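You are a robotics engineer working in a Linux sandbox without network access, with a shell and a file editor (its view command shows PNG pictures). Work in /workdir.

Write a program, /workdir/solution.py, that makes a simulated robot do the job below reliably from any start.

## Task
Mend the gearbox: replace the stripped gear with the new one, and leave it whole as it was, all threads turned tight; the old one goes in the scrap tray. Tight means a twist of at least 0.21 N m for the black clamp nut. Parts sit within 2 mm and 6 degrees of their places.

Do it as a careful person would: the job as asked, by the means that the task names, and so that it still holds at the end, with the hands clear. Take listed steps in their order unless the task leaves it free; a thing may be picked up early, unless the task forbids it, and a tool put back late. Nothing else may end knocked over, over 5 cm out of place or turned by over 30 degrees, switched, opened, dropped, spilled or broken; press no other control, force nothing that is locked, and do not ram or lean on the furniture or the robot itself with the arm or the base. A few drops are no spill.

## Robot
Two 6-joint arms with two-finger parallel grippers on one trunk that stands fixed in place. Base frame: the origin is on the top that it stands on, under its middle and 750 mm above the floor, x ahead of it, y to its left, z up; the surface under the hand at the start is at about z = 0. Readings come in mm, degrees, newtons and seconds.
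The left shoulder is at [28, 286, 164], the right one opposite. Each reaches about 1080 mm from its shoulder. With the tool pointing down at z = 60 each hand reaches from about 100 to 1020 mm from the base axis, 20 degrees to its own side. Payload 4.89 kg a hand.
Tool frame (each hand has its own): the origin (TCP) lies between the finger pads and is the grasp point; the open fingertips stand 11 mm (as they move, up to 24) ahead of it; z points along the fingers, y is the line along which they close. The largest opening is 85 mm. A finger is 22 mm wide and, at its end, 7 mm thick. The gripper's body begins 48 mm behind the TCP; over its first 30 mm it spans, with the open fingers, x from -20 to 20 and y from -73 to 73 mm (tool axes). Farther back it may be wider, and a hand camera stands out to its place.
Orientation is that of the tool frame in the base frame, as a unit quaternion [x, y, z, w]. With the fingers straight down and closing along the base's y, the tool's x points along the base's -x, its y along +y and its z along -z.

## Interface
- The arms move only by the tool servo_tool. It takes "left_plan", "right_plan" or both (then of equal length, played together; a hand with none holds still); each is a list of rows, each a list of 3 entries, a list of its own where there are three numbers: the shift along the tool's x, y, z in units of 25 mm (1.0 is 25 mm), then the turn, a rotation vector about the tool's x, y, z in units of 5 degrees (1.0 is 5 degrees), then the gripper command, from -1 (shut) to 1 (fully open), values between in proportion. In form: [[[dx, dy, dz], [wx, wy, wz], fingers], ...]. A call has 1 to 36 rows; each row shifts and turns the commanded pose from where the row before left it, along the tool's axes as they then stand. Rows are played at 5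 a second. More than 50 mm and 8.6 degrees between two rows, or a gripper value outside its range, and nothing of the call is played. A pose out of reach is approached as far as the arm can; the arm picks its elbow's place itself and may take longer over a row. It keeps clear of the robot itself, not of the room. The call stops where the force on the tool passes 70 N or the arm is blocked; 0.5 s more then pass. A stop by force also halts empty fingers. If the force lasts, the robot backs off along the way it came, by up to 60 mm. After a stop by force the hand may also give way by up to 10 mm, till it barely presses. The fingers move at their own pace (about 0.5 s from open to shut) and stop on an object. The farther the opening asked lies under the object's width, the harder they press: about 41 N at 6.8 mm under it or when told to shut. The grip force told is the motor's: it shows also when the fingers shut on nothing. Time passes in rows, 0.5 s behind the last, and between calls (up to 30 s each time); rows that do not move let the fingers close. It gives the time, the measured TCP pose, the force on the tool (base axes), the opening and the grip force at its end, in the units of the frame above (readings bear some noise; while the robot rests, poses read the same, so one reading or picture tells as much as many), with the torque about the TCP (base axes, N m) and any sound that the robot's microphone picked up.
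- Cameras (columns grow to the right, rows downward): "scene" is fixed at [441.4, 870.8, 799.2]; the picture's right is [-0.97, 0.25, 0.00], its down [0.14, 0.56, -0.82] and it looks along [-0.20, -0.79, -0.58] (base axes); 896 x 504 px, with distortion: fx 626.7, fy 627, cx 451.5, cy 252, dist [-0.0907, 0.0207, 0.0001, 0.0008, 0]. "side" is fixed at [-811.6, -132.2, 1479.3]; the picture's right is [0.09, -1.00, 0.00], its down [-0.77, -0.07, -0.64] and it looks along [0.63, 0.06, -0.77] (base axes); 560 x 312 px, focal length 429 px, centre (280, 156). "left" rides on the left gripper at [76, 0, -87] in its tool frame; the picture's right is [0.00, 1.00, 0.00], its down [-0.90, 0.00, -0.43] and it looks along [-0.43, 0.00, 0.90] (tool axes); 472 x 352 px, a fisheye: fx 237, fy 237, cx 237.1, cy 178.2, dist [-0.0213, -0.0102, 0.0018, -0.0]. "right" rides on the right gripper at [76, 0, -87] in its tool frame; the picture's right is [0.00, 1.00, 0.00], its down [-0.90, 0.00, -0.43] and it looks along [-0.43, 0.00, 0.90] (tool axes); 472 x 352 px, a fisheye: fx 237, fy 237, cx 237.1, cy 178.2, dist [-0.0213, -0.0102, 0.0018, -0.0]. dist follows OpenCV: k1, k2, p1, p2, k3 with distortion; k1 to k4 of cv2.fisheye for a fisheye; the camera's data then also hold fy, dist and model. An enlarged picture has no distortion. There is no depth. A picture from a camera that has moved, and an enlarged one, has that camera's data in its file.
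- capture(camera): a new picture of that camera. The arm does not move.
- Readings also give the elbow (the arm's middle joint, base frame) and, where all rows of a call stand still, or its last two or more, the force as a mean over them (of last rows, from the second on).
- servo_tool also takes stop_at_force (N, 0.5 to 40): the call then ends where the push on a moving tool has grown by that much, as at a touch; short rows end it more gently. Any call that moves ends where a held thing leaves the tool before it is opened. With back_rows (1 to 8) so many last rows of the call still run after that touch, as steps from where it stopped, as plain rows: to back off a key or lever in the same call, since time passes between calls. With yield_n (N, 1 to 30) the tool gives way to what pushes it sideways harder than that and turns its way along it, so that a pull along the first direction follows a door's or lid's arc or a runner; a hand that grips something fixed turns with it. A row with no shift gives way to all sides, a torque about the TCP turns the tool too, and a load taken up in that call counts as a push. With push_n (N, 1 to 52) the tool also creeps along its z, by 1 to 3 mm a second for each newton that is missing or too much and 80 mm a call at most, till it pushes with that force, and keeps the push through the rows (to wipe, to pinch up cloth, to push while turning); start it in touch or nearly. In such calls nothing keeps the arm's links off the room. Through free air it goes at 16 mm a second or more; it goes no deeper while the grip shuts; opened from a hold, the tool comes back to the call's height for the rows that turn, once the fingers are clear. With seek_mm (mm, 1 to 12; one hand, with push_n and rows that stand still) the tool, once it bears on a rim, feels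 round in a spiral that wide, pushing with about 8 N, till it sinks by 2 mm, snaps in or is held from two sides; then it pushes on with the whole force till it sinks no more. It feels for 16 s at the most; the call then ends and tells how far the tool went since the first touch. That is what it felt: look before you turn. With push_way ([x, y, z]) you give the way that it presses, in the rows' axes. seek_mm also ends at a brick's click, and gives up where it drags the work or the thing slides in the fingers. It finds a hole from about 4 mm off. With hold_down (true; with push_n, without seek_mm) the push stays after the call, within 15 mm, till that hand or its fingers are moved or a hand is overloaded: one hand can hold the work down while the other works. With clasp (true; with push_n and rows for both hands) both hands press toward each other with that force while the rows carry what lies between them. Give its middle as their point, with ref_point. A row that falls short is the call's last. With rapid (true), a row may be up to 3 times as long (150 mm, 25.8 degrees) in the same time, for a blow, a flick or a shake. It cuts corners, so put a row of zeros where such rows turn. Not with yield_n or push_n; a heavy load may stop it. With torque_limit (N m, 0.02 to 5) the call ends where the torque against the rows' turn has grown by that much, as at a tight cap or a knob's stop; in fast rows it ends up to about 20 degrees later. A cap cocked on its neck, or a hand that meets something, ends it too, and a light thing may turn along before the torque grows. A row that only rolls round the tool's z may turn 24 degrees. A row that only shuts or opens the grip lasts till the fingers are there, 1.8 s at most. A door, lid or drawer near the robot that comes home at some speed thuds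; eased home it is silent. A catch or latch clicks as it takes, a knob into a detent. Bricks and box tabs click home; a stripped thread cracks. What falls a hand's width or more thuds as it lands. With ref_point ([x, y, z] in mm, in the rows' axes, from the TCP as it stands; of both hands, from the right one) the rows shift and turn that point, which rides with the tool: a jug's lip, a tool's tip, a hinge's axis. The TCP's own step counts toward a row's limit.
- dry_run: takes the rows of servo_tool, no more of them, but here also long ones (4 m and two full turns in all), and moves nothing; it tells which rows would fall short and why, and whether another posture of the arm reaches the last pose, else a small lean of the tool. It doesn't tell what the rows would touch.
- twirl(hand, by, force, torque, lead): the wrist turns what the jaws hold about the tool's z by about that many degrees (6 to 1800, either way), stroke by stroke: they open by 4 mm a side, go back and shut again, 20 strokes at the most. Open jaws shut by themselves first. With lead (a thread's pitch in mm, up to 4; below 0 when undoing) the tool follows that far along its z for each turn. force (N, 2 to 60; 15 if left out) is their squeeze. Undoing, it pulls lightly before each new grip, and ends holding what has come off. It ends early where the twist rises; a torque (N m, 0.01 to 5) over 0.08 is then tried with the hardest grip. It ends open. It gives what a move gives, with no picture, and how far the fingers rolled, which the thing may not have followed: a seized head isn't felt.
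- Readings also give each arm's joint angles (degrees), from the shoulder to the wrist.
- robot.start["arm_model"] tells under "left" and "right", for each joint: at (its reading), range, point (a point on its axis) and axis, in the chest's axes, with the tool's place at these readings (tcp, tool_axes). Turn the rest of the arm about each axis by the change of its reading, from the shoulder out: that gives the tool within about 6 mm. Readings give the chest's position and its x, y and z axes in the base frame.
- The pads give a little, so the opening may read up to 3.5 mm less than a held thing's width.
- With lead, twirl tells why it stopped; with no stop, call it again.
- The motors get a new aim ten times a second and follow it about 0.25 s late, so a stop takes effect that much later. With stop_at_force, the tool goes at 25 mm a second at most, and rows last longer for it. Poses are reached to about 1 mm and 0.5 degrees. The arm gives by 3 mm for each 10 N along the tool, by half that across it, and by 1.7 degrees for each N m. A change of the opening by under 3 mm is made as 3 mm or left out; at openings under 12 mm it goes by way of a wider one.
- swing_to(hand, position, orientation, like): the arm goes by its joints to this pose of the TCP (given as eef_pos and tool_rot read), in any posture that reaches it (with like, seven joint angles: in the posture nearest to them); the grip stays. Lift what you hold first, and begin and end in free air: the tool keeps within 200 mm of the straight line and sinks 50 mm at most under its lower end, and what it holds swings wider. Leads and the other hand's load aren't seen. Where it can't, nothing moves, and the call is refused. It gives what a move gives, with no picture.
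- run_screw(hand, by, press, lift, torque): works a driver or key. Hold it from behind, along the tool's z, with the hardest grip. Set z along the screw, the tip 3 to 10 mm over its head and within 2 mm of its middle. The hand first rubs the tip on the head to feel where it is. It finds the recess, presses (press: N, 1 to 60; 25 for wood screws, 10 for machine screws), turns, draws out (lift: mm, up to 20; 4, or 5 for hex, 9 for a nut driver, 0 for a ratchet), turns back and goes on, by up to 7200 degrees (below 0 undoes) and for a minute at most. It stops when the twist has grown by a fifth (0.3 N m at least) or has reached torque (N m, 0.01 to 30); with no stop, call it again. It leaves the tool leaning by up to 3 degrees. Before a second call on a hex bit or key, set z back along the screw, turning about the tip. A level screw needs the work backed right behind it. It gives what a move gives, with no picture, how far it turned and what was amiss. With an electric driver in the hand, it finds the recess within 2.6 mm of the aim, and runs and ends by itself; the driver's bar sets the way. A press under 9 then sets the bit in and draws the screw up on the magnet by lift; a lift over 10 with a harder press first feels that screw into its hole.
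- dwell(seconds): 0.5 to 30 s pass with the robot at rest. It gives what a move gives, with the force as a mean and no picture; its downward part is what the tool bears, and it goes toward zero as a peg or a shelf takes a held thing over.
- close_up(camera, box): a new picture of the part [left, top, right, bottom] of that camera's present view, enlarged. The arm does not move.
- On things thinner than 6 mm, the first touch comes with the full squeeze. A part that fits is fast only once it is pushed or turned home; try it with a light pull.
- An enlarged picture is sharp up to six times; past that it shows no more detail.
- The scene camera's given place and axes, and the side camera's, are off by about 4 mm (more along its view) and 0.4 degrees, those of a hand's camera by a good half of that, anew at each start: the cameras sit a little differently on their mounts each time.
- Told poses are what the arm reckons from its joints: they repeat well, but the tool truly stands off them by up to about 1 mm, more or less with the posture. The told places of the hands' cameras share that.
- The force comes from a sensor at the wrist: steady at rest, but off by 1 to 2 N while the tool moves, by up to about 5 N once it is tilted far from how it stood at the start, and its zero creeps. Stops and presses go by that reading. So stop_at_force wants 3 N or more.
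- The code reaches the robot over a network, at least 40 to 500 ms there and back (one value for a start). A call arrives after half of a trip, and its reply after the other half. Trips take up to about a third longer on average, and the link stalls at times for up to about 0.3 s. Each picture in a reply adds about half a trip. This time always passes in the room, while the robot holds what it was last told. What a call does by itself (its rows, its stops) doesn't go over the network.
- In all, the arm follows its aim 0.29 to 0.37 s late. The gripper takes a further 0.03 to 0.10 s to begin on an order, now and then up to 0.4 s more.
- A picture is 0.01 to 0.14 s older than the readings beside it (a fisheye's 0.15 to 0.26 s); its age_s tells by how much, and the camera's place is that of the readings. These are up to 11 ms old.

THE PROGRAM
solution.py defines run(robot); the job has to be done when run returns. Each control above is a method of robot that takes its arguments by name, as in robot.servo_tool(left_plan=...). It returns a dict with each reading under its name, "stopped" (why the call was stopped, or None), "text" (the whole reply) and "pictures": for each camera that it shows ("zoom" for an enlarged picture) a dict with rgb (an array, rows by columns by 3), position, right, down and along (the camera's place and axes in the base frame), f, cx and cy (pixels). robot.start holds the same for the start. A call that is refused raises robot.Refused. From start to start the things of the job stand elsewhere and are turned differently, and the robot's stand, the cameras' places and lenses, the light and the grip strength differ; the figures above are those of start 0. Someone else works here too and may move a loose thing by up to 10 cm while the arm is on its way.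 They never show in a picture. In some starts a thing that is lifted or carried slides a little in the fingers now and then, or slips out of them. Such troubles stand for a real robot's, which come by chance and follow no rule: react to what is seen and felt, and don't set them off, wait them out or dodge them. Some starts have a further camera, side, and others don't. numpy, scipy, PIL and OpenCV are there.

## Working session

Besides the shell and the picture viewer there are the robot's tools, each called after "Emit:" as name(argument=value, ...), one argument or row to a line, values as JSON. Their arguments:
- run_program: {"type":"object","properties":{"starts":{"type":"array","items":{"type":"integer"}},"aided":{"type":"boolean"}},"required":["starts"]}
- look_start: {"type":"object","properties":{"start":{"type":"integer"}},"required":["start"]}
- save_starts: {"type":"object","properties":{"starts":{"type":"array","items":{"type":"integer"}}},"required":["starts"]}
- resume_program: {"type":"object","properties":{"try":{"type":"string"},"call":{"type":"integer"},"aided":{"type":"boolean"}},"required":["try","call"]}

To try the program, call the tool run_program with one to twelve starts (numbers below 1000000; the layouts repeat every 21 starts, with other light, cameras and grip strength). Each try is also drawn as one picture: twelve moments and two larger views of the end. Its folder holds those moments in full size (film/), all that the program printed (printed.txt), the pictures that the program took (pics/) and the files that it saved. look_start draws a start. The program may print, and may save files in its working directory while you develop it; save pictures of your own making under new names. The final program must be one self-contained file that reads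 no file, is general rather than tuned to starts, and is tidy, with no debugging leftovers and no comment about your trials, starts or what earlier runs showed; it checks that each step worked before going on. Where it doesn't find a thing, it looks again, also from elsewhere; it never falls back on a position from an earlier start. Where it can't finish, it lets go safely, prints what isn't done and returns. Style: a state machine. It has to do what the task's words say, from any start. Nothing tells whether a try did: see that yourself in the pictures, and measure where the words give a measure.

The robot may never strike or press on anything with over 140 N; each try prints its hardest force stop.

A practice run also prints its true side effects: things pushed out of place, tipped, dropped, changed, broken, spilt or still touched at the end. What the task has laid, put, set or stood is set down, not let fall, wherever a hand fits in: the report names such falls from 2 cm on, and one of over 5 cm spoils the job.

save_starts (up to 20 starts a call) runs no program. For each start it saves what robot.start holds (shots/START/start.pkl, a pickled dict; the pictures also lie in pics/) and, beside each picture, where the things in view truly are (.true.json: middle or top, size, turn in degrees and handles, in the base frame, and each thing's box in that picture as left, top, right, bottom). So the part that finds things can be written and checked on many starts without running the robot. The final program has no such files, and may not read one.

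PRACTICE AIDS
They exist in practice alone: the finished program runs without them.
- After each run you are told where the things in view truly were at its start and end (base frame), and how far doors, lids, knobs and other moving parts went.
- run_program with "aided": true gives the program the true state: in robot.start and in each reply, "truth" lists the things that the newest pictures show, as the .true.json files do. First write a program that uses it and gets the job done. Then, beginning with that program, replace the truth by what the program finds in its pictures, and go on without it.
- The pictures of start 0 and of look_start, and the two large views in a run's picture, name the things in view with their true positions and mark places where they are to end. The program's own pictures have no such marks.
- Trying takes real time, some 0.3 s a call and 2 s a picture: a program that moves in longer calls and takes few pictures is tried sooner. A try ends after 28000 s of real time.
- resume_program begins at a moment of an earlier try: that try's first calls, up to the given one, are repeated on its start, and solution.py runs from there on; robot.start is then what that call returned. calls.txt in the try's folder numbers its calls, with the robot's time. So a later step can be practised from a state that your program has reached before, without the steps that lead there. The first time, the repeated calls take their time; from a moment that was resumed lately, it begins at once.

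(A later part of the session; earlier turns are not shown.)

```bash
cd /workdir && cat src/g_plan.py src/h_eyes.py
```

```text
# ---------------------------------------------------------------------------------------------- planning

HOVER_HEIGHT, HANDOVER_GAP = 152.0, 70.0


def hovering(tool):
    return raised(tool, max(HOVER_HEIGHT - tool[2, 3], 0.0))


def stood_off(tool, by=60.0):
    """A hovering pose drawn back so that the camera looks past a held part."""
    return shift(*-by * unit(tool[:3, 0] * [1, 1, 0])) @ hovering(tool)


class Planner:
    """Chooses poses and ways that keep the arms clear of each other, of the mast and of what is on the table.

    A pose has two margins: `firm` to the robot and the known things, which has to be positive, and `loose` to the
    space that was not seen free, which is only preferred.
    """

    def __init__(self, hands, room):
        self.hands, self.room, self.things = hands, room, list
        self.failed = []

    def other(self, hand):
        return next(other for other in self.hands if other is not hand)

    def rests(self, hand):
        """Poses high up in which an idle arm can wait."""
        poses = []
        for swing, reach in itertools.product(hand.side * np.array([15.0, 0.0, 35.0, -20.0]), (400, 320)):
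            point = shoulder_of(hand.side) + reach * heading(swing) + 134 * heading(swing - 90 * hand.side)
            poses.append(pointing_down([*point[:2], 650], swing))
        return np.array(poses)[self.margins(hand, np.array(poses), hand.tips())[0] > 0]

    def margins(self, hand, tools, tips, travelling=True):
        """For each pose the firm margin (but for the other arm), each ball's loose margin, and the balls."""
        posture, tips = Posture(hand.side, tools), riding(tools, tips)
        balls = np.hstack([posture.whole, tips])
        checked = balls if travelling else posture.whole
        firm = [posture.slack, gap(np.hstack([posture.end, tips]), posture.root) - 44, gap(balls, MAST) - 12,
                (balls[..., 0] - balls[..., 3]).min(1) - self.room.back,
                (posture.end[..., 2] - posture.end[..., 3]).min(1) - 8]
        firm += [3 * ((thing.distance(checked[:, 3:, :3]) - checked[:, 3:, 3]).min(1) - 4) for thing in self.things()]
        return np.min(firm, 0), self.room.gaps(checked[:, posture.root.shape[1]:]), balls

    def costs(self, hand, options, tips, travelling=False):
        """Rates options, each a row of poses that the hand has to take. What can't be done costs without end."""
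        options = np.asarray(options)
        shape = options.shape[:2]
        firm, loose, balls = self.margins(hand, options.reshape(-1, 4, 4), tips, travelling)
        firm, loose = firm.reshape(shape).min(1), loose.min(1).reshape(shape)
        balls, other = balls.reshape(*shape, -1, 4)[firm > 0], self.other(hand)
        if len(balls):
            apart_by = [gap(balls, arm).min(1) - 36 for arm in other.body(self.rests(other))]
            firm[firm > 0] = np.minimum(firm[firm > 0], np.max(apart_by, 0))
        cost = np.maximum(30 - firm, 0) + 0.5 * np.maximum(20 - loose, 0).sum(1)
        return np.where(firm > 0, cost + 100 * self.failures(hand, options).sum(1), np.inf)

    def failures(self, hand, tools):
        """How often the hand has come to grief at each of these poses."""
        return sum(((np.abs(tools - pose) < [0.25, 0.25, 0.1, 15]).all((-2, -1))
                    for who, pose in self.failed if who is hand), np.zeros(tools.shape[:-2]))

    def effort(self, hand, start, goals):
        """Roughly the seconds that it takes to get to each of the goals."""
        goals = np.asarray(goals)
        rolls = Posture(hand.side, goals).roll - hand.posture(start).roll
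        return np.maximum(np.abs(rolls) / 40, length(goals[:, :3, 3] - start[:3, 3]) / 220)

    def make_way(self, hand, poses):
        """Sends the other arm to rest where it is in the way of these poses."""
        other = self.other(hand)
        ends, way = hand.body(np.array([hand.aim, *poses])), hand.body(np.array(next(self.ways(hand, poses[0]))))
        rests = np.array([other.aim] * int(other.aim[2, 3] > 410) + list(self.rests(other)))
        room = [min(gap(ends, arm).min(), 70) + 0.2 * min(gap(way, arm).min(), 70) for arm in other.body(rests)]
        rest = rests[np.argmax(room - np.arange(len(rests)) - 20 * self.failures(other, rests))]
        if not np.allclose(rest, other.aim, atol=1):
            self.travel(other, rest)

    def ways(self, hand, goal):
        """Tracks from the hand's aim to a goal, the lowest and shortest first."""
        shoulder = shoulder_of(hand.side)

        def in_reach(pose, height, nearest):
            away = (pose[:3, 3] - 242 * pose[:3, 2] - shoulder) * [1, 1, 0]
            farthest = 90 + np.sqrt(790 ** 2 - (height + 80) ** 2)
            pull = np.clip(length(away), nearest, farthest) - length(away)
            return shift(*pull * unit(away) + (height - pose[2, 3]) * UP) @ pose

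        def through(*corners):
            track = [hand.aim]
            for corner in corners:
                if not np.allclose(corner, track[-1], atol=0.01):
                    roll = (hand.posture(corner).roll - hand.posture(track[-1]).roll)[0]
                    track += between(track[-1], corner, roll=roll) + [corner]
            return track[1:-1] or [goal]

        yield through(goal)
        ends = (hand.aim, goal)
        heights = sorted({round(pose[2, 3]) for pose in ends} | {200, 260, 330, 420})
        for height in [height for height in heights if min(pose[2, 3] for pose in ends) - 1 < height < 500]:
            start, end = (pose if height < pose[2, 3] + 5 else in_reach(pose, height, 0) for pose in ends)
            yield through(start, end, goal)
            across = between(start, end, 5, (hand.posture(end).roll - hand.posture(start).roll)[0])
            halfway = across[len(across) // 2]
            for nearest, ahead in ((300, 0), (380, 0), (0, 70)):
                yield through(start, in_reach(shift(x=ahead) @ halfway, height, nearest), end, goal)
        direct, chance = through(goal), np.random.default_rng(0)
        for _ in range(60):
            picks = np.sort(chance.integers(len(direct), size=2))
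            yield through(*(shift(*chance.normal([0, 0, 60], 70)) @ direct[pick] for pick in picks), goal)

    def free_way(self, hand, goal):
        other, fallback = self.other(hand).body(), []
        for track in self.ways(hand, goal):
            fine = [pose for a, b in zip([hand.aim, *track], track) for pose in between(a, b, 16)]
            firm, loose, balls = self.margins(hand, np.array([hand.aim, *fine]), hand.tips())
            firm = np.minimum(firm, gap(balls, other) - 36)
            if firm.min() < min(0, firm[0] - 1, firm[-1] - 1):
                continue
            shortfall = (np.minimum(12, loose[[0, -1]].min(0) - 3) - loose).max()
            if shortfall > 0:
                fallback.append((shortfall, track))
            elif hand.can_follow(track):
                return track
        for shortfall, track in sorted(fallback, key=lambda entry: entry[0])[:3]:
            if shortfall < 25 + 5 * len(self.failed) and hand.can_follow(track):
                return track
        return None

    def travel(self, hand, goal):
        """Takes a hand to a pose in free air."""
        track = self.free_way(hand, goal)
        if track is None or hand.follow(track + track[-1:]):
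            self.failed += [(hand, goal), (self.other(hand), self.other(hand).aim)]
            raise Trouble(f"the {hand.name} arm found no free way")

    def meeting(self, giver, grasps):
        """A pose in the air for the giver's load, and the grasp by which the other hand can take it there."""
        taker = self.other(giver)
        places = itertools.product((200, 280, 360), (-80, 0, 80), (220, 380), range(0, 360, 30), range(0, 360, 90))
        options = [(upright(point, yaw) @ turn(y=90) @ turn(z=roll), grasp)
                   for *point, yaw, roll in places for grasp in grasps]
        giving = np.array([pose @ inverse(giver.hold) for pose, _ in options])
        taking = np.array([pose @ grasp.tool for pose, grasp in options])
        firm = gap(Posture(giver.side, giving).whole, Posture(taker.side, taking).whole) - 50
        costs = 0.05 * giving[:, 2, 3]
        for (hand, tools), back in itertools.product(((giver, giving), (taker, taking)), (0, HANDOVER_GAP)):
            tools = tools @ shift(z=-back)
            margin, loose, _ = self.margins(hand, tools, hand.tips())
            firm = np.minimum(firm, margin)
            costs += np.maximum(30 - loose.min(1), 0) + 100 * self.failures(hand, tools)
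        if firm.max() <= 0:
            raise Trouble("the hands have no room to meet")
        return options[np.where(firm > 0, costs + np.maximum(80 - firm, 0), np.inf).argmin()]

    def roll_range(self, hand, tool):
        """The widest span of wrist angles through which the hand can roll at a pose."""
        rolls = np.linspace(3 - ROLL_LIMIT, ROLL_LIMIT - 3, 45)
        tools = np.array([tool @ turn(z=roll) for roll in rolls - hand.posture(tool).roll])
        firm, loose, balls = self.margins(hand, tools, finger_balls(40), travelling=False)
        free = np.minimum(firm, gap(balls, self.other(hand).body()) - 36) > 0
        for needed in (8, -10, -np.inf):
            spans = ndimage.label(free & (loose.min(1) > needed))[0]
            span = rolls[spans == 1 + np.bincount(spans, minlength=2)[1:].argmax()]
            if len(span) > 14 or (len(span) > 4 and needed == -np.inf):
                return span[0], span[-1]
        raise Trouble(f"the {hand.name} hand has no room to turn")


# ---------------------------------------------------------------------------------------------- finding things

LEVEL, IN_FINGERS, ANYHOW = (2, 2, 0, 0, 0, 2), (1, 1, 0.5, 0.5, 0.5, 2), (4, 4, 4, 15, 15, 3)
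SURE = 0.33


def sweep(span, outline, step):
    """Turns that cover a span finely enough for a search with this step."""
    count = int(np.radians(span) * length(outline[:, 0, :2]).max() / (1.6 * step)) + 1
    count = 7 * (count // 7 + 1) if count > 3 else count
    return (np.arange(count) - (count - 1) / 2) * span / count


def locate(view, outline, guess, half, span, leeway=LEVEL):
    """Finds an outline within `half` of a guess and within a span of turns; gives how well it agrees, and its pose."""
    step = max(0.45, 1.1 / view.scale(guess[:3, 3]), half / 150)
    pose = search([view], outline, guess, half, step, sweep(span, outline, step))[0][1]
    pose = fit([view], outline, pose, leeway)
    return agreement(view, outline, pose), pose


def best_of(results):
    return max(results, key=lambda result: result[0])


def locate_in_depth(view, outline, guess, half, span):
    """Like locate, for a camera whose place along its view is not well known."""
    step = length(view.eye - carried(guess, outline[:, 0].mean(0))) / 70
    heights = np.linspace(-12, 12, int(24 / step) + 2)
    return best_of(locate(view, outline, raised(guess, z), half, span, (2, 2, step, 0, 0, 2)) for z in heights)


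def refine(views, part, guess):
    """Fits a part to several views from a rough pose; gives the weight of the evidence, the agreement and the pose."""
    outline = np.vstack([part.outline, part.underside])
    for view in views:
        view.screens = []
    pose = guess if part.toothed else fit(views, part.rims, guess, ANYHOW, (3, 2, 2))
    if part.period:
        squarest = max(views, key=lambda view: view.sees(pose[:3, 3]) * abs(unit(view.eye - pose[:3, 3]) @ pose[:3, 2]))
        pose = locate(squarest, outline, pose, 4, part.period, ANYHOW)[1]
    for reaches in ((2, 1.5, 1.5), (1, 1, 0.7, 0.5)):
        pose = fit(views, outline, pose, ANYHOW, reaches)
        for view in views:
            view.screens = part.screens(pose)
    shares = np.array([agreement(view, outline, pose) for view in views])
    return shares @ np.sqrt([len(visible(view, outline, pose)) for view in views]), shares.mean(), pose


def red_area(view, points):
    """Marks the red points of a grid; a dull red, as of a reflection, does not count."""
    r, g, b = np.moveaxis(view.sample(view.tone, points), -1, 0)
    red = (r - g > 0.45) & (g - b < 0.3 * (r - g)) & view.sees(points)
    return red & (r - g > 0.6 * np.median((r - g)[red])) if red.any() else red


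def red_tray(views, centre, half):
    """The pose of the largest red area, if a gear fits into it."""
    points = grid([*centre[:2], 10], half, 3)
    red = ndimage.binary_fill_holes(np.any([red_area(view, points) for view in views], 0))
    depth = 3 * ndimage.distance_transform_edt(red)
    if depth.max() < 45:
        return None
    areas = ndimage.label(depth > 30)[0]
    (x, y), (long, wide), angle = cv2.minAreaRect(points[areas == areas.flat[depth.argmax()], :2].astype(np.float32))
    return upright([x, y, 0], angle + 90 * (wide > long))


class Eyes:
    """Keeps the bench up to date from the hand cameras' pictures."""

    def __init__(self, bench, room, planner):
        self.bench, self.room, self.planner = bench, room, planner
        self.overviews = []

    def overlook(self, hand):
        self.overviews.append(hand.look())
        self.room.add(self.overviews[-1])

    def guesses(self, thing):
        """The likeliest poses of the gearbox or of the spares tray in the overviews."""
        middle, half = shift(x=300), (300, 820)
        if thing is self.bench.case:
            found = search(self.overviews, self.bench.case_sketch(), middle, half, 3, np.arange(0, 360, 4), 3)
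            return [pose for _, pose in found]

        def is_light(pose):
            points = grid(pose[:3, 3], 30, 10)
            return any(view.sample(view.tone, points).mean() > np.median(view.tone[table_in(view)])
                       for view in self.overviews if view.sees(points).all())

        outline = np.vstack([thing.outline, circle(29, 10)])
        found = search(self.overviews, outline, middle, half, 3, np.arange(0, 180, 3), 8)
        return sorted((pose for _, pose in found), key=lambda pose: not is_light(pose))

    def vantages(self, point, slant=0.0):
        """Takes a hand to look down on a point from high above, each time from another side."""
        views = list(itertools.product(range(0, 360, 30), (15, 0, -15)))
        tools = np.array([pointing_down(point, yaw, lean) @ shift(14, 0, -300) for yaw, lean in views])
        leans, taken = np.array([0.6 * abs(15 - lean - slant) for _, lean in views]), []
        for _ in range(3):
            options = []
            for hand in self.planner.hands:
                costs = self.planner.costs(hand, tools[:, None], hand.tips(), travelling=True) + leans
                costs += self.planner.effort(hand, hand.aim, tools) + 100 * bool(hand.load)
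                costs += 4 * slant * (not hand.calibrated)
                costs += sum(60 * np.maximum(tools[:, :3, 0] @ side, 0) for side in taken)
                options.append((-costs.min(), hand, tools[costs.argmin()]))
            merit, hand, tool = best_of(options)
            if merit == -np.inf:
                return
            taken.append(tool[:3, 0])
            self.planner.make_way(hand, [tool])
            self.planner.travel(hand, tool)
            yield hand

    def find(self, thing, guess, tries=3):
        """Looks from high above for a thing that stands upright around a guessed pose. Tells whether it is there."""
        point = guess[:3, 3] + thing.size[2] / 2 * UP
        for hand in itertools.islice(self.vantages(point), tries):
            if thing is self.bench.scrap:
                pose = red_tray([hand.look()], point, 240)
                if pose is not None:
                    thing.pose = pose
                    return True
                continue
            view = hand.look_at(point, 170)
            if thing is self.bench.case:
                found = search([view], self.bench.case_sketch(), guess, 130, 2, np.arange(0, 360, 3))[0][1]
                outline = self.bench.case_outline(with_gears=False)
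            else:
                outline, step = thing.outline, 2.0 if thing is self.bench.cover else 0.8
                found = search([view], outline, guess, 135, step, sweep(thing.period, outline, step))[0][1]
            view = hand.look_at(carried(found, outline[:, 0].mean(0)), thing.size[0] / 2 + 15)
            share, pose = locate_in_depth(view, outline, found, 8, thing.period if thing.period < 360 else 8)
            pose = raised(pose, guess[2, 3] - pose[2, 3])
            if share > SURE and not self.is_another(thing, pose):
                self.note(thing, pose)
                return True
        return False

    def is_another(self, thing, pose):
        """Tells whether what was taken for a thing at this pose is one of the known parts."""
        return any(length(part.centre(part.pose) - thing.centre(pose)) < 11 for part in self.bench.standing()
                   if isinstance(thing, Part) and isinstance(part, Part) and part is not thing)

    def sightings(self, part, centre, half, step):
        """Looks into a box from three sides. Gives the agreement and the pose of what may be the part, best first."""
        reach = min(1.2 * half[0] + part.size[0] / 2, 200)
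        views = [hand.look_at(centre, reach) for hand in self.vantages(centre, slant=25)]
        if not views:
            return []
        found = [refine(views, part, guess) for guess in hunt(views, part.rims, part.toothed, centre, half, step)]
        found.sort(key=lambda entry: -entry[0])
        if part.toothed:
            found += [refine(views, part, pose @ shift(z=8) @ turn(x=180)) for _, _, pose in found[:4]]
        distinct = []
        for _, share, pose in sorted(found, key=lambda entry: -entry[0]):
            if not self.is_another(part, pose) and all(apart(pose, other) > 25 for _, other in distinct):
                distinct.append((share, pose))
        return distinct

    def seek(self, part, point):
        """Looks for a part that may lie anyhow around a point. Tells whether it is there."""
        for _, guess in self.sightings(part, np.array([*point[:2], 52]), (150, 150, 54), 3.0)[:2]:
            for share, pose in self.sightings(part, part.centre(guess), (24, 24, 24), 1.5)[:1]:
                if share > 0.8 * SURE:
                    part.pose = pose
                    return True
        return False

    def note(self, thing, pose):
        if thing is self.bench.case:
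            self.bench.move_case(pose)
        else:
            thing.pose = pose

    def calibrate(self, hand, thing):
        """Works out how the camera sits on its hand, from a thing seen at several angles of the wrist."""
        is_case = thing is self.bench.case
        outline = self.bench.case_outline(with_gears=False) if is_case else thing.outline
        home, views, poses = hand.aim, [], []
        low, high = self.planner.roll_range(hand, home)
        present = hand.posture().roll[0]
        middle = np.clip(present, low + 110, high - 110) if high - low > 220 else (low + high) / 2
        for roll in np.clip(middle + np.array([-110, 0, 110]) * (1 if present < middle else -1), low, high):
            hand.roll(roll - hand.posture().roll[0])
            hand.follow([hand.aim])
            views.append(hand.look_at(carried(thing.pose, outline[:, 0].mean(0)), thing.size[0] / 2 + 12))
            share, pose = locate_in_depth(views[-1], outline, thing.pose, 14, thing.period if thing.period < 360 else 5)
            poses.append(pose)
            if share < 0.8 * SURE:
                raise Missing(thing)
        hand.roll(present - hand.posture().roll[0])
        hand.follow([home])
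        terms = np.vstack([np.hstack([np.eye(3)[:, :2], -view.pose[:3, :3]]) for view in views])
        seen = np.concatenate([pose[:3, 3] - thing.pose[2, 3] * UP for pose in poses])
        solution, misfit = np.linalg.lstsq(terms, seen, rcond=None)[:2]
        if misfit.sum() > 6:
            raise Missing(thing)
        for view in views:
            view.pose = view.pose @ shift(*solution[2:])
        self.note(thing, upright([*solution[:2], thing.pose[2, 3]], yaw_of(poses[1])))
        for view in views:
            view.screens = self.bench.screens()
        if is_case:
            self.read_gears(views[1])
            outline = self.bench.case_outline()
        pose, error = fit(views, outline, thing.pose, LEVEL, mount_leeway=(1.5, 1.5, 1.5, 0.25, 0.25, 0.25))
        self.note(thing, pose)
        hand.mount_error, hand.calibrated = hand.mount_error @ shift(*solution[2:]) @ error, True

    def read_gears(self, view):
        """Notes how the gears in the case are turned. One of them at least has to show on its shaft."""
        shares = []
        for part in self.bench.inside():
            if part.toothed:
                share, pose = locate(view, part.outline, part.pose, 1.5, part.period, (0.5, 0.5, 0, 0, 0, 2))
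                shares.append(share)
                if share > 0.6 * SURE:
                    part.pose = upright(part.pose[:3, 3], yaw_of(pose))
        if max(shares) < SURE:
            raise Missing(self.bench.case)

    def sight_case(self, hand):
        """Measures the gearbox and the gears in it from close by."""
        bench, case = self.bench, self.bench.case
        view = hand.look_at(carried(case.pose, [-8, 0, 76]), 88)
        share, pose = locate(view, bench.case_outline(with_gears=False), case.pose, 14, 16)
        if share < 0.6 * SURE:
            raise Missing(case)
        bench.move_case(pose)
        view.screens += bench.screens()
        self.read_gears(view)
        bench.move_case(fit([view], bench.case_outline(), case.pose, LEVEL))

    def sight(self, hand, part):
        """Measures a part that stands under the hand."""
        bench, inside = self.bench, part.place == "case"
        if not hand.calibrated:
            self.calibrate(hand, bench.case if inside else part)
        if inside:
            self.sight_case(hand)
        view = hand.look_at(carried(part.pose, [part.middle / 2, 0, part.size[2] / 2]), min(part.size[0] / 2 + 18, 85))
        view.screens = bench.screens()
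        floors = (0, bench.TRAY_FLOOR) if part.toothed and not inside else (part.pose[2, 3],)
        share, pose = best_of(locate(view, part.outline, raised(part.pose, floor - part.pose[2, 3]), 3 if inside else 15,
                                     part.period if part.period < 360 else 8) for floor in floors)
        if share > SURE:
            part.pose = pose
        if share <= SURE or (inside and not bench.is_seated(part)):
            raise Missing(part)

    def sight_load(self, hand):
        """Measures how a part sits in the fingers. Tells whether it could be made out."""
        part, expected = hand.load, hand.tool @ hand.hold
        view = hand.look_at(part.centre(expected), min(part.size[0] / 2 + 14, 80))
        view.screens = []
        outline = part.outline if hand.hold[2, 2] < -0.9 else np.vstack([part.outline, part.underside])
        share, pose = locate(view, outline, expected, 4, min(part.period, 10), IN_FINGERS)
        slid_share, slid_pose = best_of(locate(view, outline, expected @ shift(z=-down), 8, min(part.period, 20), ANYHOW)
                                        for down in (0, 3, 6))
        if slid_share > share + 0.1:
            share, pose = slid_share, slid_pose
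        if share > SURE:
            hand.hold = inverse(hand.tool) @ pose
        return share > SURE

    def sight_scrap_tray(self, hand, target):
        """Makes sure that the tray's floor reaches all round the place for the stripped gear."""
        view, points = hand.look(), grid(target[:3, 3], 110, 2)
        red, seen = red_area(view, points), view.sees(points)
        stray = ndimage.binary_opening(~ndimage.binary_fill_holes(red | ~seen), iterations=2)
        near = length(points - target[:3, 3]) < 42
        if stray[near].any() or not red[near].any():
            raise Missing(self.bench.scrap)
```

```bash
cd /workdir && cat src/i_job.py
```

```text
# ---------------------------------------------------------------------------------------------- the job

SNUG, TIGHT, TIGHT_ENOUGH = 0.12, 0.30, 0.25
THREAD_LENGTH, MOST_TURNS = 5.8, 12
RELAY_COST, MOST_SETBACKS_IN_A_ROW, MOST_STEPS = 150.0, 10, 400


class Mender:
    """The state machine. Each state is a method that checks its own result and returns the next state."""

    def __init__(self, robot):
        self.robot, self.hands = robot, [Hand(robot, "left"), Hand(robot, "right")]
        self.bench, self.room = Bench(), Room()
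        self.planner = Planner(self.hands, self.room)
        self.eyes = Eyes(self.bench, self.room, self.planner)
        self.hand = self.hands[0]
        self.part = self.goal = self.grasp = self.target = self.taker = self.missing = None
        self.surveyed = self.tight = self.giving_up = False
        self.nut_height = 0.0
        self.setbacks = self.seating_tries = 0

    def run(self):
        state, steps_left = self.survey, MOST_STEPS
        while state and steps_left:
            try:
                state = state()
            except (Trouble, self.robot.Refused) as trouble:
                print(f"{state.__name__}: {trouble}")
                self.missing = getattr(trouble, "thing", self.missing)
                self.setbacks += 1
                state = self.recover
            steps_left -= 1
            if self.setbacks >= MOST_SETBACKS_IN_A_ROW or steps_left < 15:
                self.giving_up, steps_left = True, min(steps_left, 15)
        self.leave_off()

    # ---- getting to know the table

    def survey(self):
        """Looks over the table from high above; after a setback from other places."""
        for hand in self.hands:
            hand.move(raised(hand.aim, max(420 - hand.aim[2, 3], 0)))
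        aside = 35 * (self.setbacks % 5)
        for hand in sorted(self.hands, key=lambda hand: hand.side * hand.aim[1, 3]):
            for x, y, yaw in ((470, 200 + aside, 90), (300 + aside, 130, 0), (300 + aside, 350 + aside, 0)):
                tool = pointing_down([x, y * hand.side, 440], yaw * hand.side, 25)
                self.planner.make_way(hand, [tool])
                self.planner.travel(hand, tool)
                self.eyes.overlook(hand)
        return self.identify

    def identify(self):
        """Picks the things of the job out of the overviews and takes a closer look at them."""
        bench, eyes = self.bench, self.eyes
        scrap = red_tray(eyes.overviews, [300, 0], (380, 900))
        if scrap is None:
            raise Trouble("the scrap tray is not to be seen")
        cases, trays = eyes.guesses(bench.case), eyes.guesses(bench.spares)[:3 + 2 * self.setbacks]
        bench.scrap.pose, bench.spares.pose = scrap, trays[0]
        bench.move_case(cases[0])
        self.planner.things = bench.standing
        self.room.update(bench.standing())
        for tray in trays:
            if eyes.find(bench.new, raised(tray, bench.TRAY_FLOOR), tries=2):
                bench.spares.pose, bench.new.place = tray, "table"
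                break
        else:
            raise Trouble("the new gear is not to be seen")
        if not any(eyes.find(bench.case, guess) for guess in cases):
            raise Trouble("the gearbox is not to be seen")
        self.room.update(bench.standing())
        self.surveyed, self.setbacks = True, 0
        return self.choose

    def search(self):
        """Finds a thing again that was moved or has fallen."""
        thing, bench, eyes = self.missing, self.bench, self.eyes
        if not isinstance(thing, Part):
            found = eyes.find(thing, thing.pose)
        else:
            stood_upright = thing.place == "table" and self.setbacks < 3
            thing.place = "lost"
            aside = 170 * heading(100.0 * self.setbacks) * (self.setbacks > 4)
            found = (stood_upright and eyes.find(thing, thing.pose, 2)) or eyes.seek(thing, thing.pose[:3, 3] + aside)
            if found:
                bench.sort_in(thing)
        if not found:
            raise Trouble(f"the {thing.name} is not to be seen")
        self.missing = None
        return self.carry if self.hand.load else self.choose

    # ---- deciding

    def choose(self):
        """Picks the next part to move and where it goes."""
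        bench = self.bench
        astray = [part for part in bench.parts if part.place in ("lost", "askew")]
        if self.giving_up or not self.undone():
            return self.finish
        if astray:
            self.part, self.goal = astray[-1], "table"
            if self.part.place == "lost":
                self.missing = self.part
                return self.search
        elif bench.old.place == "scrap":
            self.part = next((part for part in bench.parts[2:] if part.place != "case"), bench.nut)
            self.goal = "case"
        else:
            self.part = bench.inside()[-1] if bench.old.place == "case" else bench.old
            self.goal = "scrap" if self.part is bench.old else "table"
        return self.approach

    def undone(self):
        bench = self.bench
        return ([f"the {bench.old.name} is not in the scrap tray"] * (bench.old.place != "scrap")
                + [f"the {part.name} is not in its place" for part in bench.parts[2:] if part.place != "case"]
                + ["the clamp nut has not been tightened"] * (not self.tight))

    def targets(self):
        """The poses in which the part may end."""
        if self.goal == "case":
            return self.bench.seats(self.part)
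        spots = [(0, 0)] + [(x, y) for x in (-20, 20) for y in (-12, 12)]
        return [self.bench.scrap.pose @ upright([x, y, self.bench.TRAY_FLOOR], yaw)
                for x, y in spots for yaw in range(0, 360, 60)]

    def stations(self, tool):
        """The poses that a hand passes to put a part down."""
        return [stood_off(tool)] * (self.goal == "case") + [hovering(tool), tool]

    def onward(self, hand, grasp):
        """The cost of bringing the part to its goal by this grasp, and the hand that has to take it up anew, if any."""
        part, planner = self.part, self.planner
        if self.goal == "table":
            return 0.0, None
        if abs(grasp.lean) > part.most_lean:
            return RELAY_COST, hand
        ends = np.array([self.stations(target @ grasp.tool) for target in self.targets()])
        cost = planner.costs(hand, ends, finger_balls(part.width + 14))
        cost = (cost + planner.effort(hand, part.pose @ grasp.tool, ends[:, -1])).min()
        return (cost, None) if cost < np.inf else (RELAY_COST, planner.other(hand))

    def plan(self, hands):
        """Chooses the hand and its grasp. Where no hand reaches both ends, the part goes by way of the table."""
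        part, planner = self.part, self.planner
        grasps = part.grasps(part.most_lean if part.place == "case" else 45)
        if not grasps:
            raise Trouble(f"the {part.name} cannot be taken as it lies")
        tools = np.array([part.pose @ grasp.tool for grasp in grasps])
        drawbacks = np.array([1.5 * abs(grasp.lean) + 180 - tilt_of(tool) + 10 * bool(part.middle) * abs(grasp.tool[0, 0])
                              for grasp, tool in zip(grasps, tools)])
        if part.place != "case":
            clutter = self.bench.clutter(part)
            drawbacks += [40 * max(3 - finger_room(tool, grasp.width, clutter), 0) for grasp, tool in zip(grasps, tools)]
        least = np.inf
        for hand in hands:
            costs = drawbacks + planner.costs(hand, [[tool, hovering(tool)] for tool in tools], finger_balls(50))
            costs += planner.effort(hand, hand.aim, tools) + 12 * (not hand.calibrated) + 4 * (hand.aim[2, 3] > 400)
            for index in np.argsort(costs):
                if costs[index] >= least:
                    break
                cost, taker = self.onward(hand, grasps[index])
                if costs[index] + cost < least:
                    least, self.hand, self.grasp, self.taker = costs[index] + cost, hand, grasps[index], taker
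        if least == np.inf:
            raise Trouble(f"no hand reaches the {part.name}")
        return part.pose @ self.grasp.tool

    # ---- taking a part

    def approach(self):
        """Hovers over the part and measures it."""
        tool = self.plan(self.hands)
        self.hand.spread = WIDE_OPEN
        self.planner.make_way(self.hand, [hovering(tool), tool])
        self.planner.travel(self.hand, hovering(tool))
        if self.part.place != "askew":
            self.eyes.sight(self.hand, self.part)
        return self.take

    def take(self):
        """Comes down around the part and shuts the fingers on it."""
        hand, part, bench = self.hand, self.part, self.bench
        tool = self.plan([hand])
        if apart(tool, hand.aim) > 6 or length(turn_of(inverse(tool) @ hand.aim)) > 8:
            self.planner.make_way(hand, [hovering(tool), tool])
            self.planner.travel(hand, hovering(tool))
        top = max(part.pose[2, 3] + part.size[2], {"case": 88, "askew": 100}.get(part.place, 0))
        way = unit(UP - tool[2, 1] * tool[:3, 1])
        clear = shift(*way * (top + 8 - part.pose[2, 3] - part.bite))
        hand.spread = self.grasp.width + 12
        hand.move(clear @ tool, 30)
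        if part.place == "table":
            self.eyes.sight(hand, part)
            tool = part.pose @ self.grasp.tool
        hand.settle(clear @ tool, (0.6, 0.6, 1.0))
        blocked = hand.feel(tool, 6, 5) and length((hand.tool - tool)[:3, 3]) > 2
        if blocked or not hand.grip(part, self.grasp.width):
            self.planner.failed.append((hand, tool))
            if part.place == "askew" or self.setbacks > 1:
                part.place = "lost"
            raise Trouble(f"the fingers did not get hold of the {part.name}")
        self.seating_tries = 0
        if part is bench.nut and apart(part.pose, bench.seats(part)[0]) < 3:
            self.target, self.tight, self.nut_height = bench.seats(part)[0], False, part.pose[2, 3] - part.seat[2]
            return self.run_down if self.goal == "case" else self.unscrew
        return self.lift

    def thread_holds(self):
        """Pulls lightly at the nut."""
        return self.hand.feel(raised(self.hand.aim, 3), 3, 1)

    def turn_nut(self, roll, **options):
        """Rolls the wrist to an angle while following the thread. Tells whether the twist stopped it."""
        start = self.hand.posture().roll[0]
        stopped = self.hand.roll(roll - start, (roll - start) / 360, **options)
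        self.nut_height -= (self.hand.posture().roll[0] - start) / 360
        return stopped

    def regrip(self, roll):
        """Lets go of the nut and takes it again with the wrist at another angle. Gives the twist read in between."""
        hand, nut = self.hand, self.bench.nut
        height = nut.seat[2] + np.clip(self.nut_height, 0, THREAD_LENGTH) + nut.grasp(0).tool[2, 3]
        point = [*hand.tool[:2, 3], height]
        hand.set_fingers(nut.width + 8)
        hand.roll(roll - hand.posture().roll[0])
        hand.settle(pointing_down(point, yaw_of(hand.aim) + 180), (0.7, 0.7, 1.2))
        idle = hand.twist
        hand.set_fingers(SHUT)
        return idle

    def unscrew(self):
        low, high = self.planner.roll_range(self.hand, self.hand.aim)
        while self.nut_height < MOST_TURNS:
            self.turn_nut(low)
            if not self.thread_holds():
                return self.lift
            self.regrip(high)
        raise Trouble("the nut does not come off")

    def lift(self):
        hand, part = self.hand, self.part
        if part.place == "table":
            hand.move(hovering(hand.aim), 25)
        elif not hand.draw_up(max(HOVER_HEIGHT, hand.aim[2, 3] + 20)):
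            raise Trouble(f"the {part.name} is stuck")
        part.place = "hand"
        return self.carry

    def carry(self):
        """Decides what becomes of the held part."""
        if self.hand.hold[2, 2] > 0:
            return self.hand_over
        if self.taker or self.giving_up or self.seating_tries >= 3:
            self.goal = "table"
        return self.aim if self.goal == "case" else self.set_down

    def hand_over(self):
        """Passes a part that is held by its foot to the other hand, which takes it by its top."""
        giver, part, planner = self.hand, self.part, self.planner
        taker, back = planner.other(giver), shift(z=-HANDOVER_GAP)
        self.eyes.sight_load(giver)
        across = bearing(inverse(giver.hold)[:3, 1])
        yaws = sorted(part.grasp_yaws, key=lambda yaw: abs(wrap(yaw - across, 180)))[:2]
        taker.spread = part.width + 12
        pose, grasp = planner.meeting(giver, [part.grasp(yaw) for yaw in yaws])
        planner.make_way(giver, [pose @ inverse(giver.hold)])
        planner.travel(giver, pose @ inverse(giver.hold))
        self.eyes.sight_load(giver)
        part.pose = giver.tool @ giver.hold
        tool = part.pose @ grasp.tool
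        planner.travel(taker, tool @ back)
        blocked = taker.feel(tool, 5, 5) and length((taker.tool - tool)[:3, 3]) > 4
        if blocked or not taker.grip(part, grasp.width):
            taker.move(tool @ back, 15)
            raise Trouble(f"the {taker.name} hand did not get hold of the {part.name}")
        self.hand = taker
        giver.let_go()
        giver.move(giver.aim @ back, 15)
        return self.carry

    # ---- putting a part down

    def pick_target(self, targets, costs=0.0):
        """Of poses for the held part, the one that the hand gets to best."""
        hand = self.hand
        ends = np.array([self.stations(target @ inverse(hand.hold)) for target in targets])
        costs = costs + self.planner.costs(hand, ends, finger_balls(self.part.width + 14))
        costs += self.planner.effort(hand, hand.aim, ends[:, -1])
        if costs.min() == np.inf:
            self.goal = "table"
            raise Trouble(f"the {hand.name} hand reaches no place for the {self.part.name}")
        self.planner.make_way(hand, ends[costs.argmin()])
        return targets[costs.argmin()]

    def parking_place(self):
        """A pose for the held part on bare table, well clear of all else."""
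        hand, part = self.hand, self.part
        here = hand.aim @ hand.hold
        spots = self.room.floor[::2, ::2].reshape(-1, 3)
        spots = spots[(self.room.bare_radius(spots) > 40) & (length(spots - here[:3, 3]) < 600) & (spots[:, 0] > 70)]
        yaws = yaw_of(here) + np.arange(0, 360, 30 if part is self.bench.cover else 90)
        poses = np.array([upright(spot, yaw) for spot in spots for yaw in yaws]).reshape(-1, 4, 4)
        footprint = riding(poses, np.vstack([part.balls(), [0, 0, 10, 38]]))
        room = np.min([self.room.bare_radius(footprint[..., :3])]
                      + [thing.level_distance(footprint[..., :3]) for thing in self.bench.standing()], 0)
        room = (room - footprint[..., 3]).min(1)
        costs = length(poses[:, :2, 3] - here[:2, 3]) / 15 + 0.7 * np.maximum(45 - room, 0) + 1e6 * (room < 10)
        if self.taker:
            distance = length((poses[:, :3, 3] - shoulder_of(self.taker.side))[:, :2])
            costs += 1e6 * ((distance < 270) | (distance > 850))
        best = [index for index in np.argsort(costs)[:500] if costs[index] < 1e6]
        if not best:
            raise Trouble(f"there is no free place for the {part.name}")
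        poses, costs = poses[best], costs[best]
        if self.taker:
            tools = [[pointing_down(pose[:3, 3] + height * UP) for height in (35, HOVER_HEIGHT)] for pose in poses]
            costs += np.minimum(self.planner.costs(self.taker, tools, finger_balls(50)), RELAY_COST)
        return self.pick_target(poses, costs)

    def set_down(self):
        """Lowers the held part onto the table or into the scrap tray until it stands."""
        hand, part, bench = self.hand, self.part, self.bench
        if self.goal == "scrap":
            targets = self.targets()
            self.target = self.pick_target(targets, np.array([0.5 * apart(t, bench.scrap.pose) for t in targets]))
        else:
            self.target = self.parking_place()
        self.planner.travel(hand, hovering(self.target @ inverse(hand.hold)))
        self.eyes.sight_load(hand)
        if self.goal == "scrap":
            self.eyes.sight_scrap_tray(hand, self.target)
        tool = self.target @ inverse(hand.hold)
        hand.move(raised(tool, 40), 25)
        if not hand.feel(raised(tool, 10), 4, 5):
            hand.feel(raised(tool, -5), 4)
        if self.height() > 7:
            self.planner.failed += [(hand, tool)] * 2
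            raise Trouble(f"the {part.name} met something on its way down")
        return self.release

    def release(self):
        """Lets go, draws back and sees that the part stands where it should."""
        hand, part = self.hand, self.part
        hand.let_go()
        part.pose, part.place = self.target, self.goal
        hand.move(hovering(hand.aim), 30)
        hand.set_fingers(WIDE_OPEN)
        if tilt_of(hand.aim) < 160 or not hand.calibrated:
            self.missing, self.setbacks = part, 0
            return self.search
        self.eyes.sight(hand, part)
        self.setbacks = 0
        return self.choose

    # ---- building up

    def aim(self):
        """Measures the gearbox and the held part, and brings the part over its seat."""
        hand = self.hand
        target = self.pick_target(self.targets())
        self.planner.travel(hand, stood_off(target @ inverse(hand.hold)))
        self.eyes.sight_case(hand)
        self.eyes.sight_load(hand)
        self.target = min(self.targets(), key=lambda seat: abs(wrap(yaw_of(seat) - yaw_of(target))))
        hand.move(hovering(self.target @ inverse(hand.hold)), 30)
        return self.seat

    def height(self):
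        """How far the held part is above its target."""
        return (self.hand.tool @ self.hand.hold)[2, 3] - self.target[2, 3]

    def sink(self):
        """Lowers the held part as far as it goes; where it catches on a shaft's edge, a firmer push follows."""
        hand = self.hand
        for _ in range(3):
            if not hand.feel(raised(hand.aim, -self.height() - 9), 5):
                raise Trouble(f"nothing was felt under the {self.part.name}")
            caught = self.height()
            if caught < 9:
                return
            hand.feel(raised(hand.aim, -5), 9, 1)
            if self.height() > caught - 1:
                return

    def seat(self):
        """Lowers the part onto its shaft, feeling for the hole and turning teeth into mesh where need be."""
        hand, part, bench = self.hand, self.part, self.bench
        self.seating_tries += 1
        entry = {bench.new: 87, bench.output: 90, bench.cover: 98, bench.nut: 87}[part] - part.seat[2]
        above = raised(self.target @ inverse(hand.hold), entry + 5)
        hand.feel(above, 6, 5)
        hand.settle(above)
        self.sink()
        if part is bench.nut:
            return self.catch_thread
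        if self.height() > 13:
            hand.press([hand.aim] * 3, 6, seek_mm=3)
            self.sink()
        for angle in (1, -2, 3, -4) if part is bench.cover else (4, -8, 12):
            if 4 < self.height() < 13:
                held = hand.aim @ hand.hold
                turns = np.linspace(0, angle, abs(angle) + 1)[1:]
                hand.press([held @ turn(z=by) @ inverse(hand.hold) for by in turns], 4)
        if 1.2 < self.height() <= 4:
            hand.press([hand.aim] * 2, 6)
        if self.height() > 4:
            raise Trouble(f"the {part.name} did not go home")
        return self.release

    def catch_thread(self):
        hand, nut = self.hand, self.part
        if not self.thread_holds():
            hand.feel(raised(hand.aim, -8), 4)
            hand.press([hand.aim] * 3, 8, seek_mm=4)
            if not self.thread_holds():
                raise Trouble("the nut did not catch its thread")
        hand.follow([raised(hand.aim, -1)])
        nut.pose, nut.place, self.nut_height = self.target, "case", THREAD_LENGTH
        return self.run_down

    def run_down(self):
        """Screws the nut down stroke by stroke until it feels snug."""
        low, high = self.planner.roll_range(self.hand, self.hand.aim)
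        while self.nut_height > THREAD_LENGTH - MOST_TURNS:
            if self.turn_nut(high, torque_limit=SNUG):
                return self.tighten
            self.regrip(low)
        raise Trouble("the nut does not run down")

    def tighten(self):
        """Turns on in small steps until the wrist reads a twist well over the one asked for."""
        hand, twists = self.hand, []
        low, high = self.planner.roll_range(hand, hand.aim)
        idle = self.regrip(max(min(hand.posture().roll[0], high - 70), low))
        while len(twists) < 17:
            hand.roll(4)
            twists.append(hand.twist - idle)
            if (len(twists) > 1 and min(twists[-2:]) > TIGHT) or (len(twists) > 9 and np.median(twists[-5:]) > TIGHT_ENOUGH):
                self.tight = True
                return self.release
            if len(twists) > 5 and np.median(twists[-3:]) < 0.7 * SNUG:
                return self.run_down
        raise Trouble("the nut does not get tight")

    # ---- setbacks and ending

    def recover(self):
        """Gets the hand clear after a setback and takes up the work as the bench now stands."""
        hand = self.hand
        if self.setbacks > 1:
            self.planner.failed.append((hand, hand.aim))
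        if hand.load and hand.load.place != "hand":
            hand.let_go()
        if not hand.draw_up(HOVER_HEIGHT) and hand.load:
            hand.load.pose, hand.load.place = hand.tool @ hand.hold, "lost"
            return self.recover
        if not hand.load:
            hand.set_fingers(WIDE_OPEN)
        if not self.giving_up and (self.missing or not self.surveyed):
            return self.search if self.surveyed else self.survey
        return self.carry if hand.load else self.choose

    def finish(self):
        """Takes the hands up and out of the way."""
        for hand in self.hands:
            if hand.aim[2, 3] < 400:
                rests = self.planner.rests(hand)
                rest = rests[self.planner.failures(hand, rests).argmin()]
                self.planner.make_way(hand, [rest])
                self.planner.travel(hand, rest)

    def leave_off(self):
        """Puts down what a hand may still hold, and tells how the job stands."""
        for hand in self.hands:
            if hand.load:
                hand.feel(raised(hand.aim, -hand.aim[2, 3]), 4, 5)
                hand.let_go()
                hand.draw_up(HOVER_HEIGHT)
        print("Not done: " + "; ".join(self.undone()) + "." if self.undone() else "The gearbox is mended.")


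def run(robot):
    Mender(robot).run()
```

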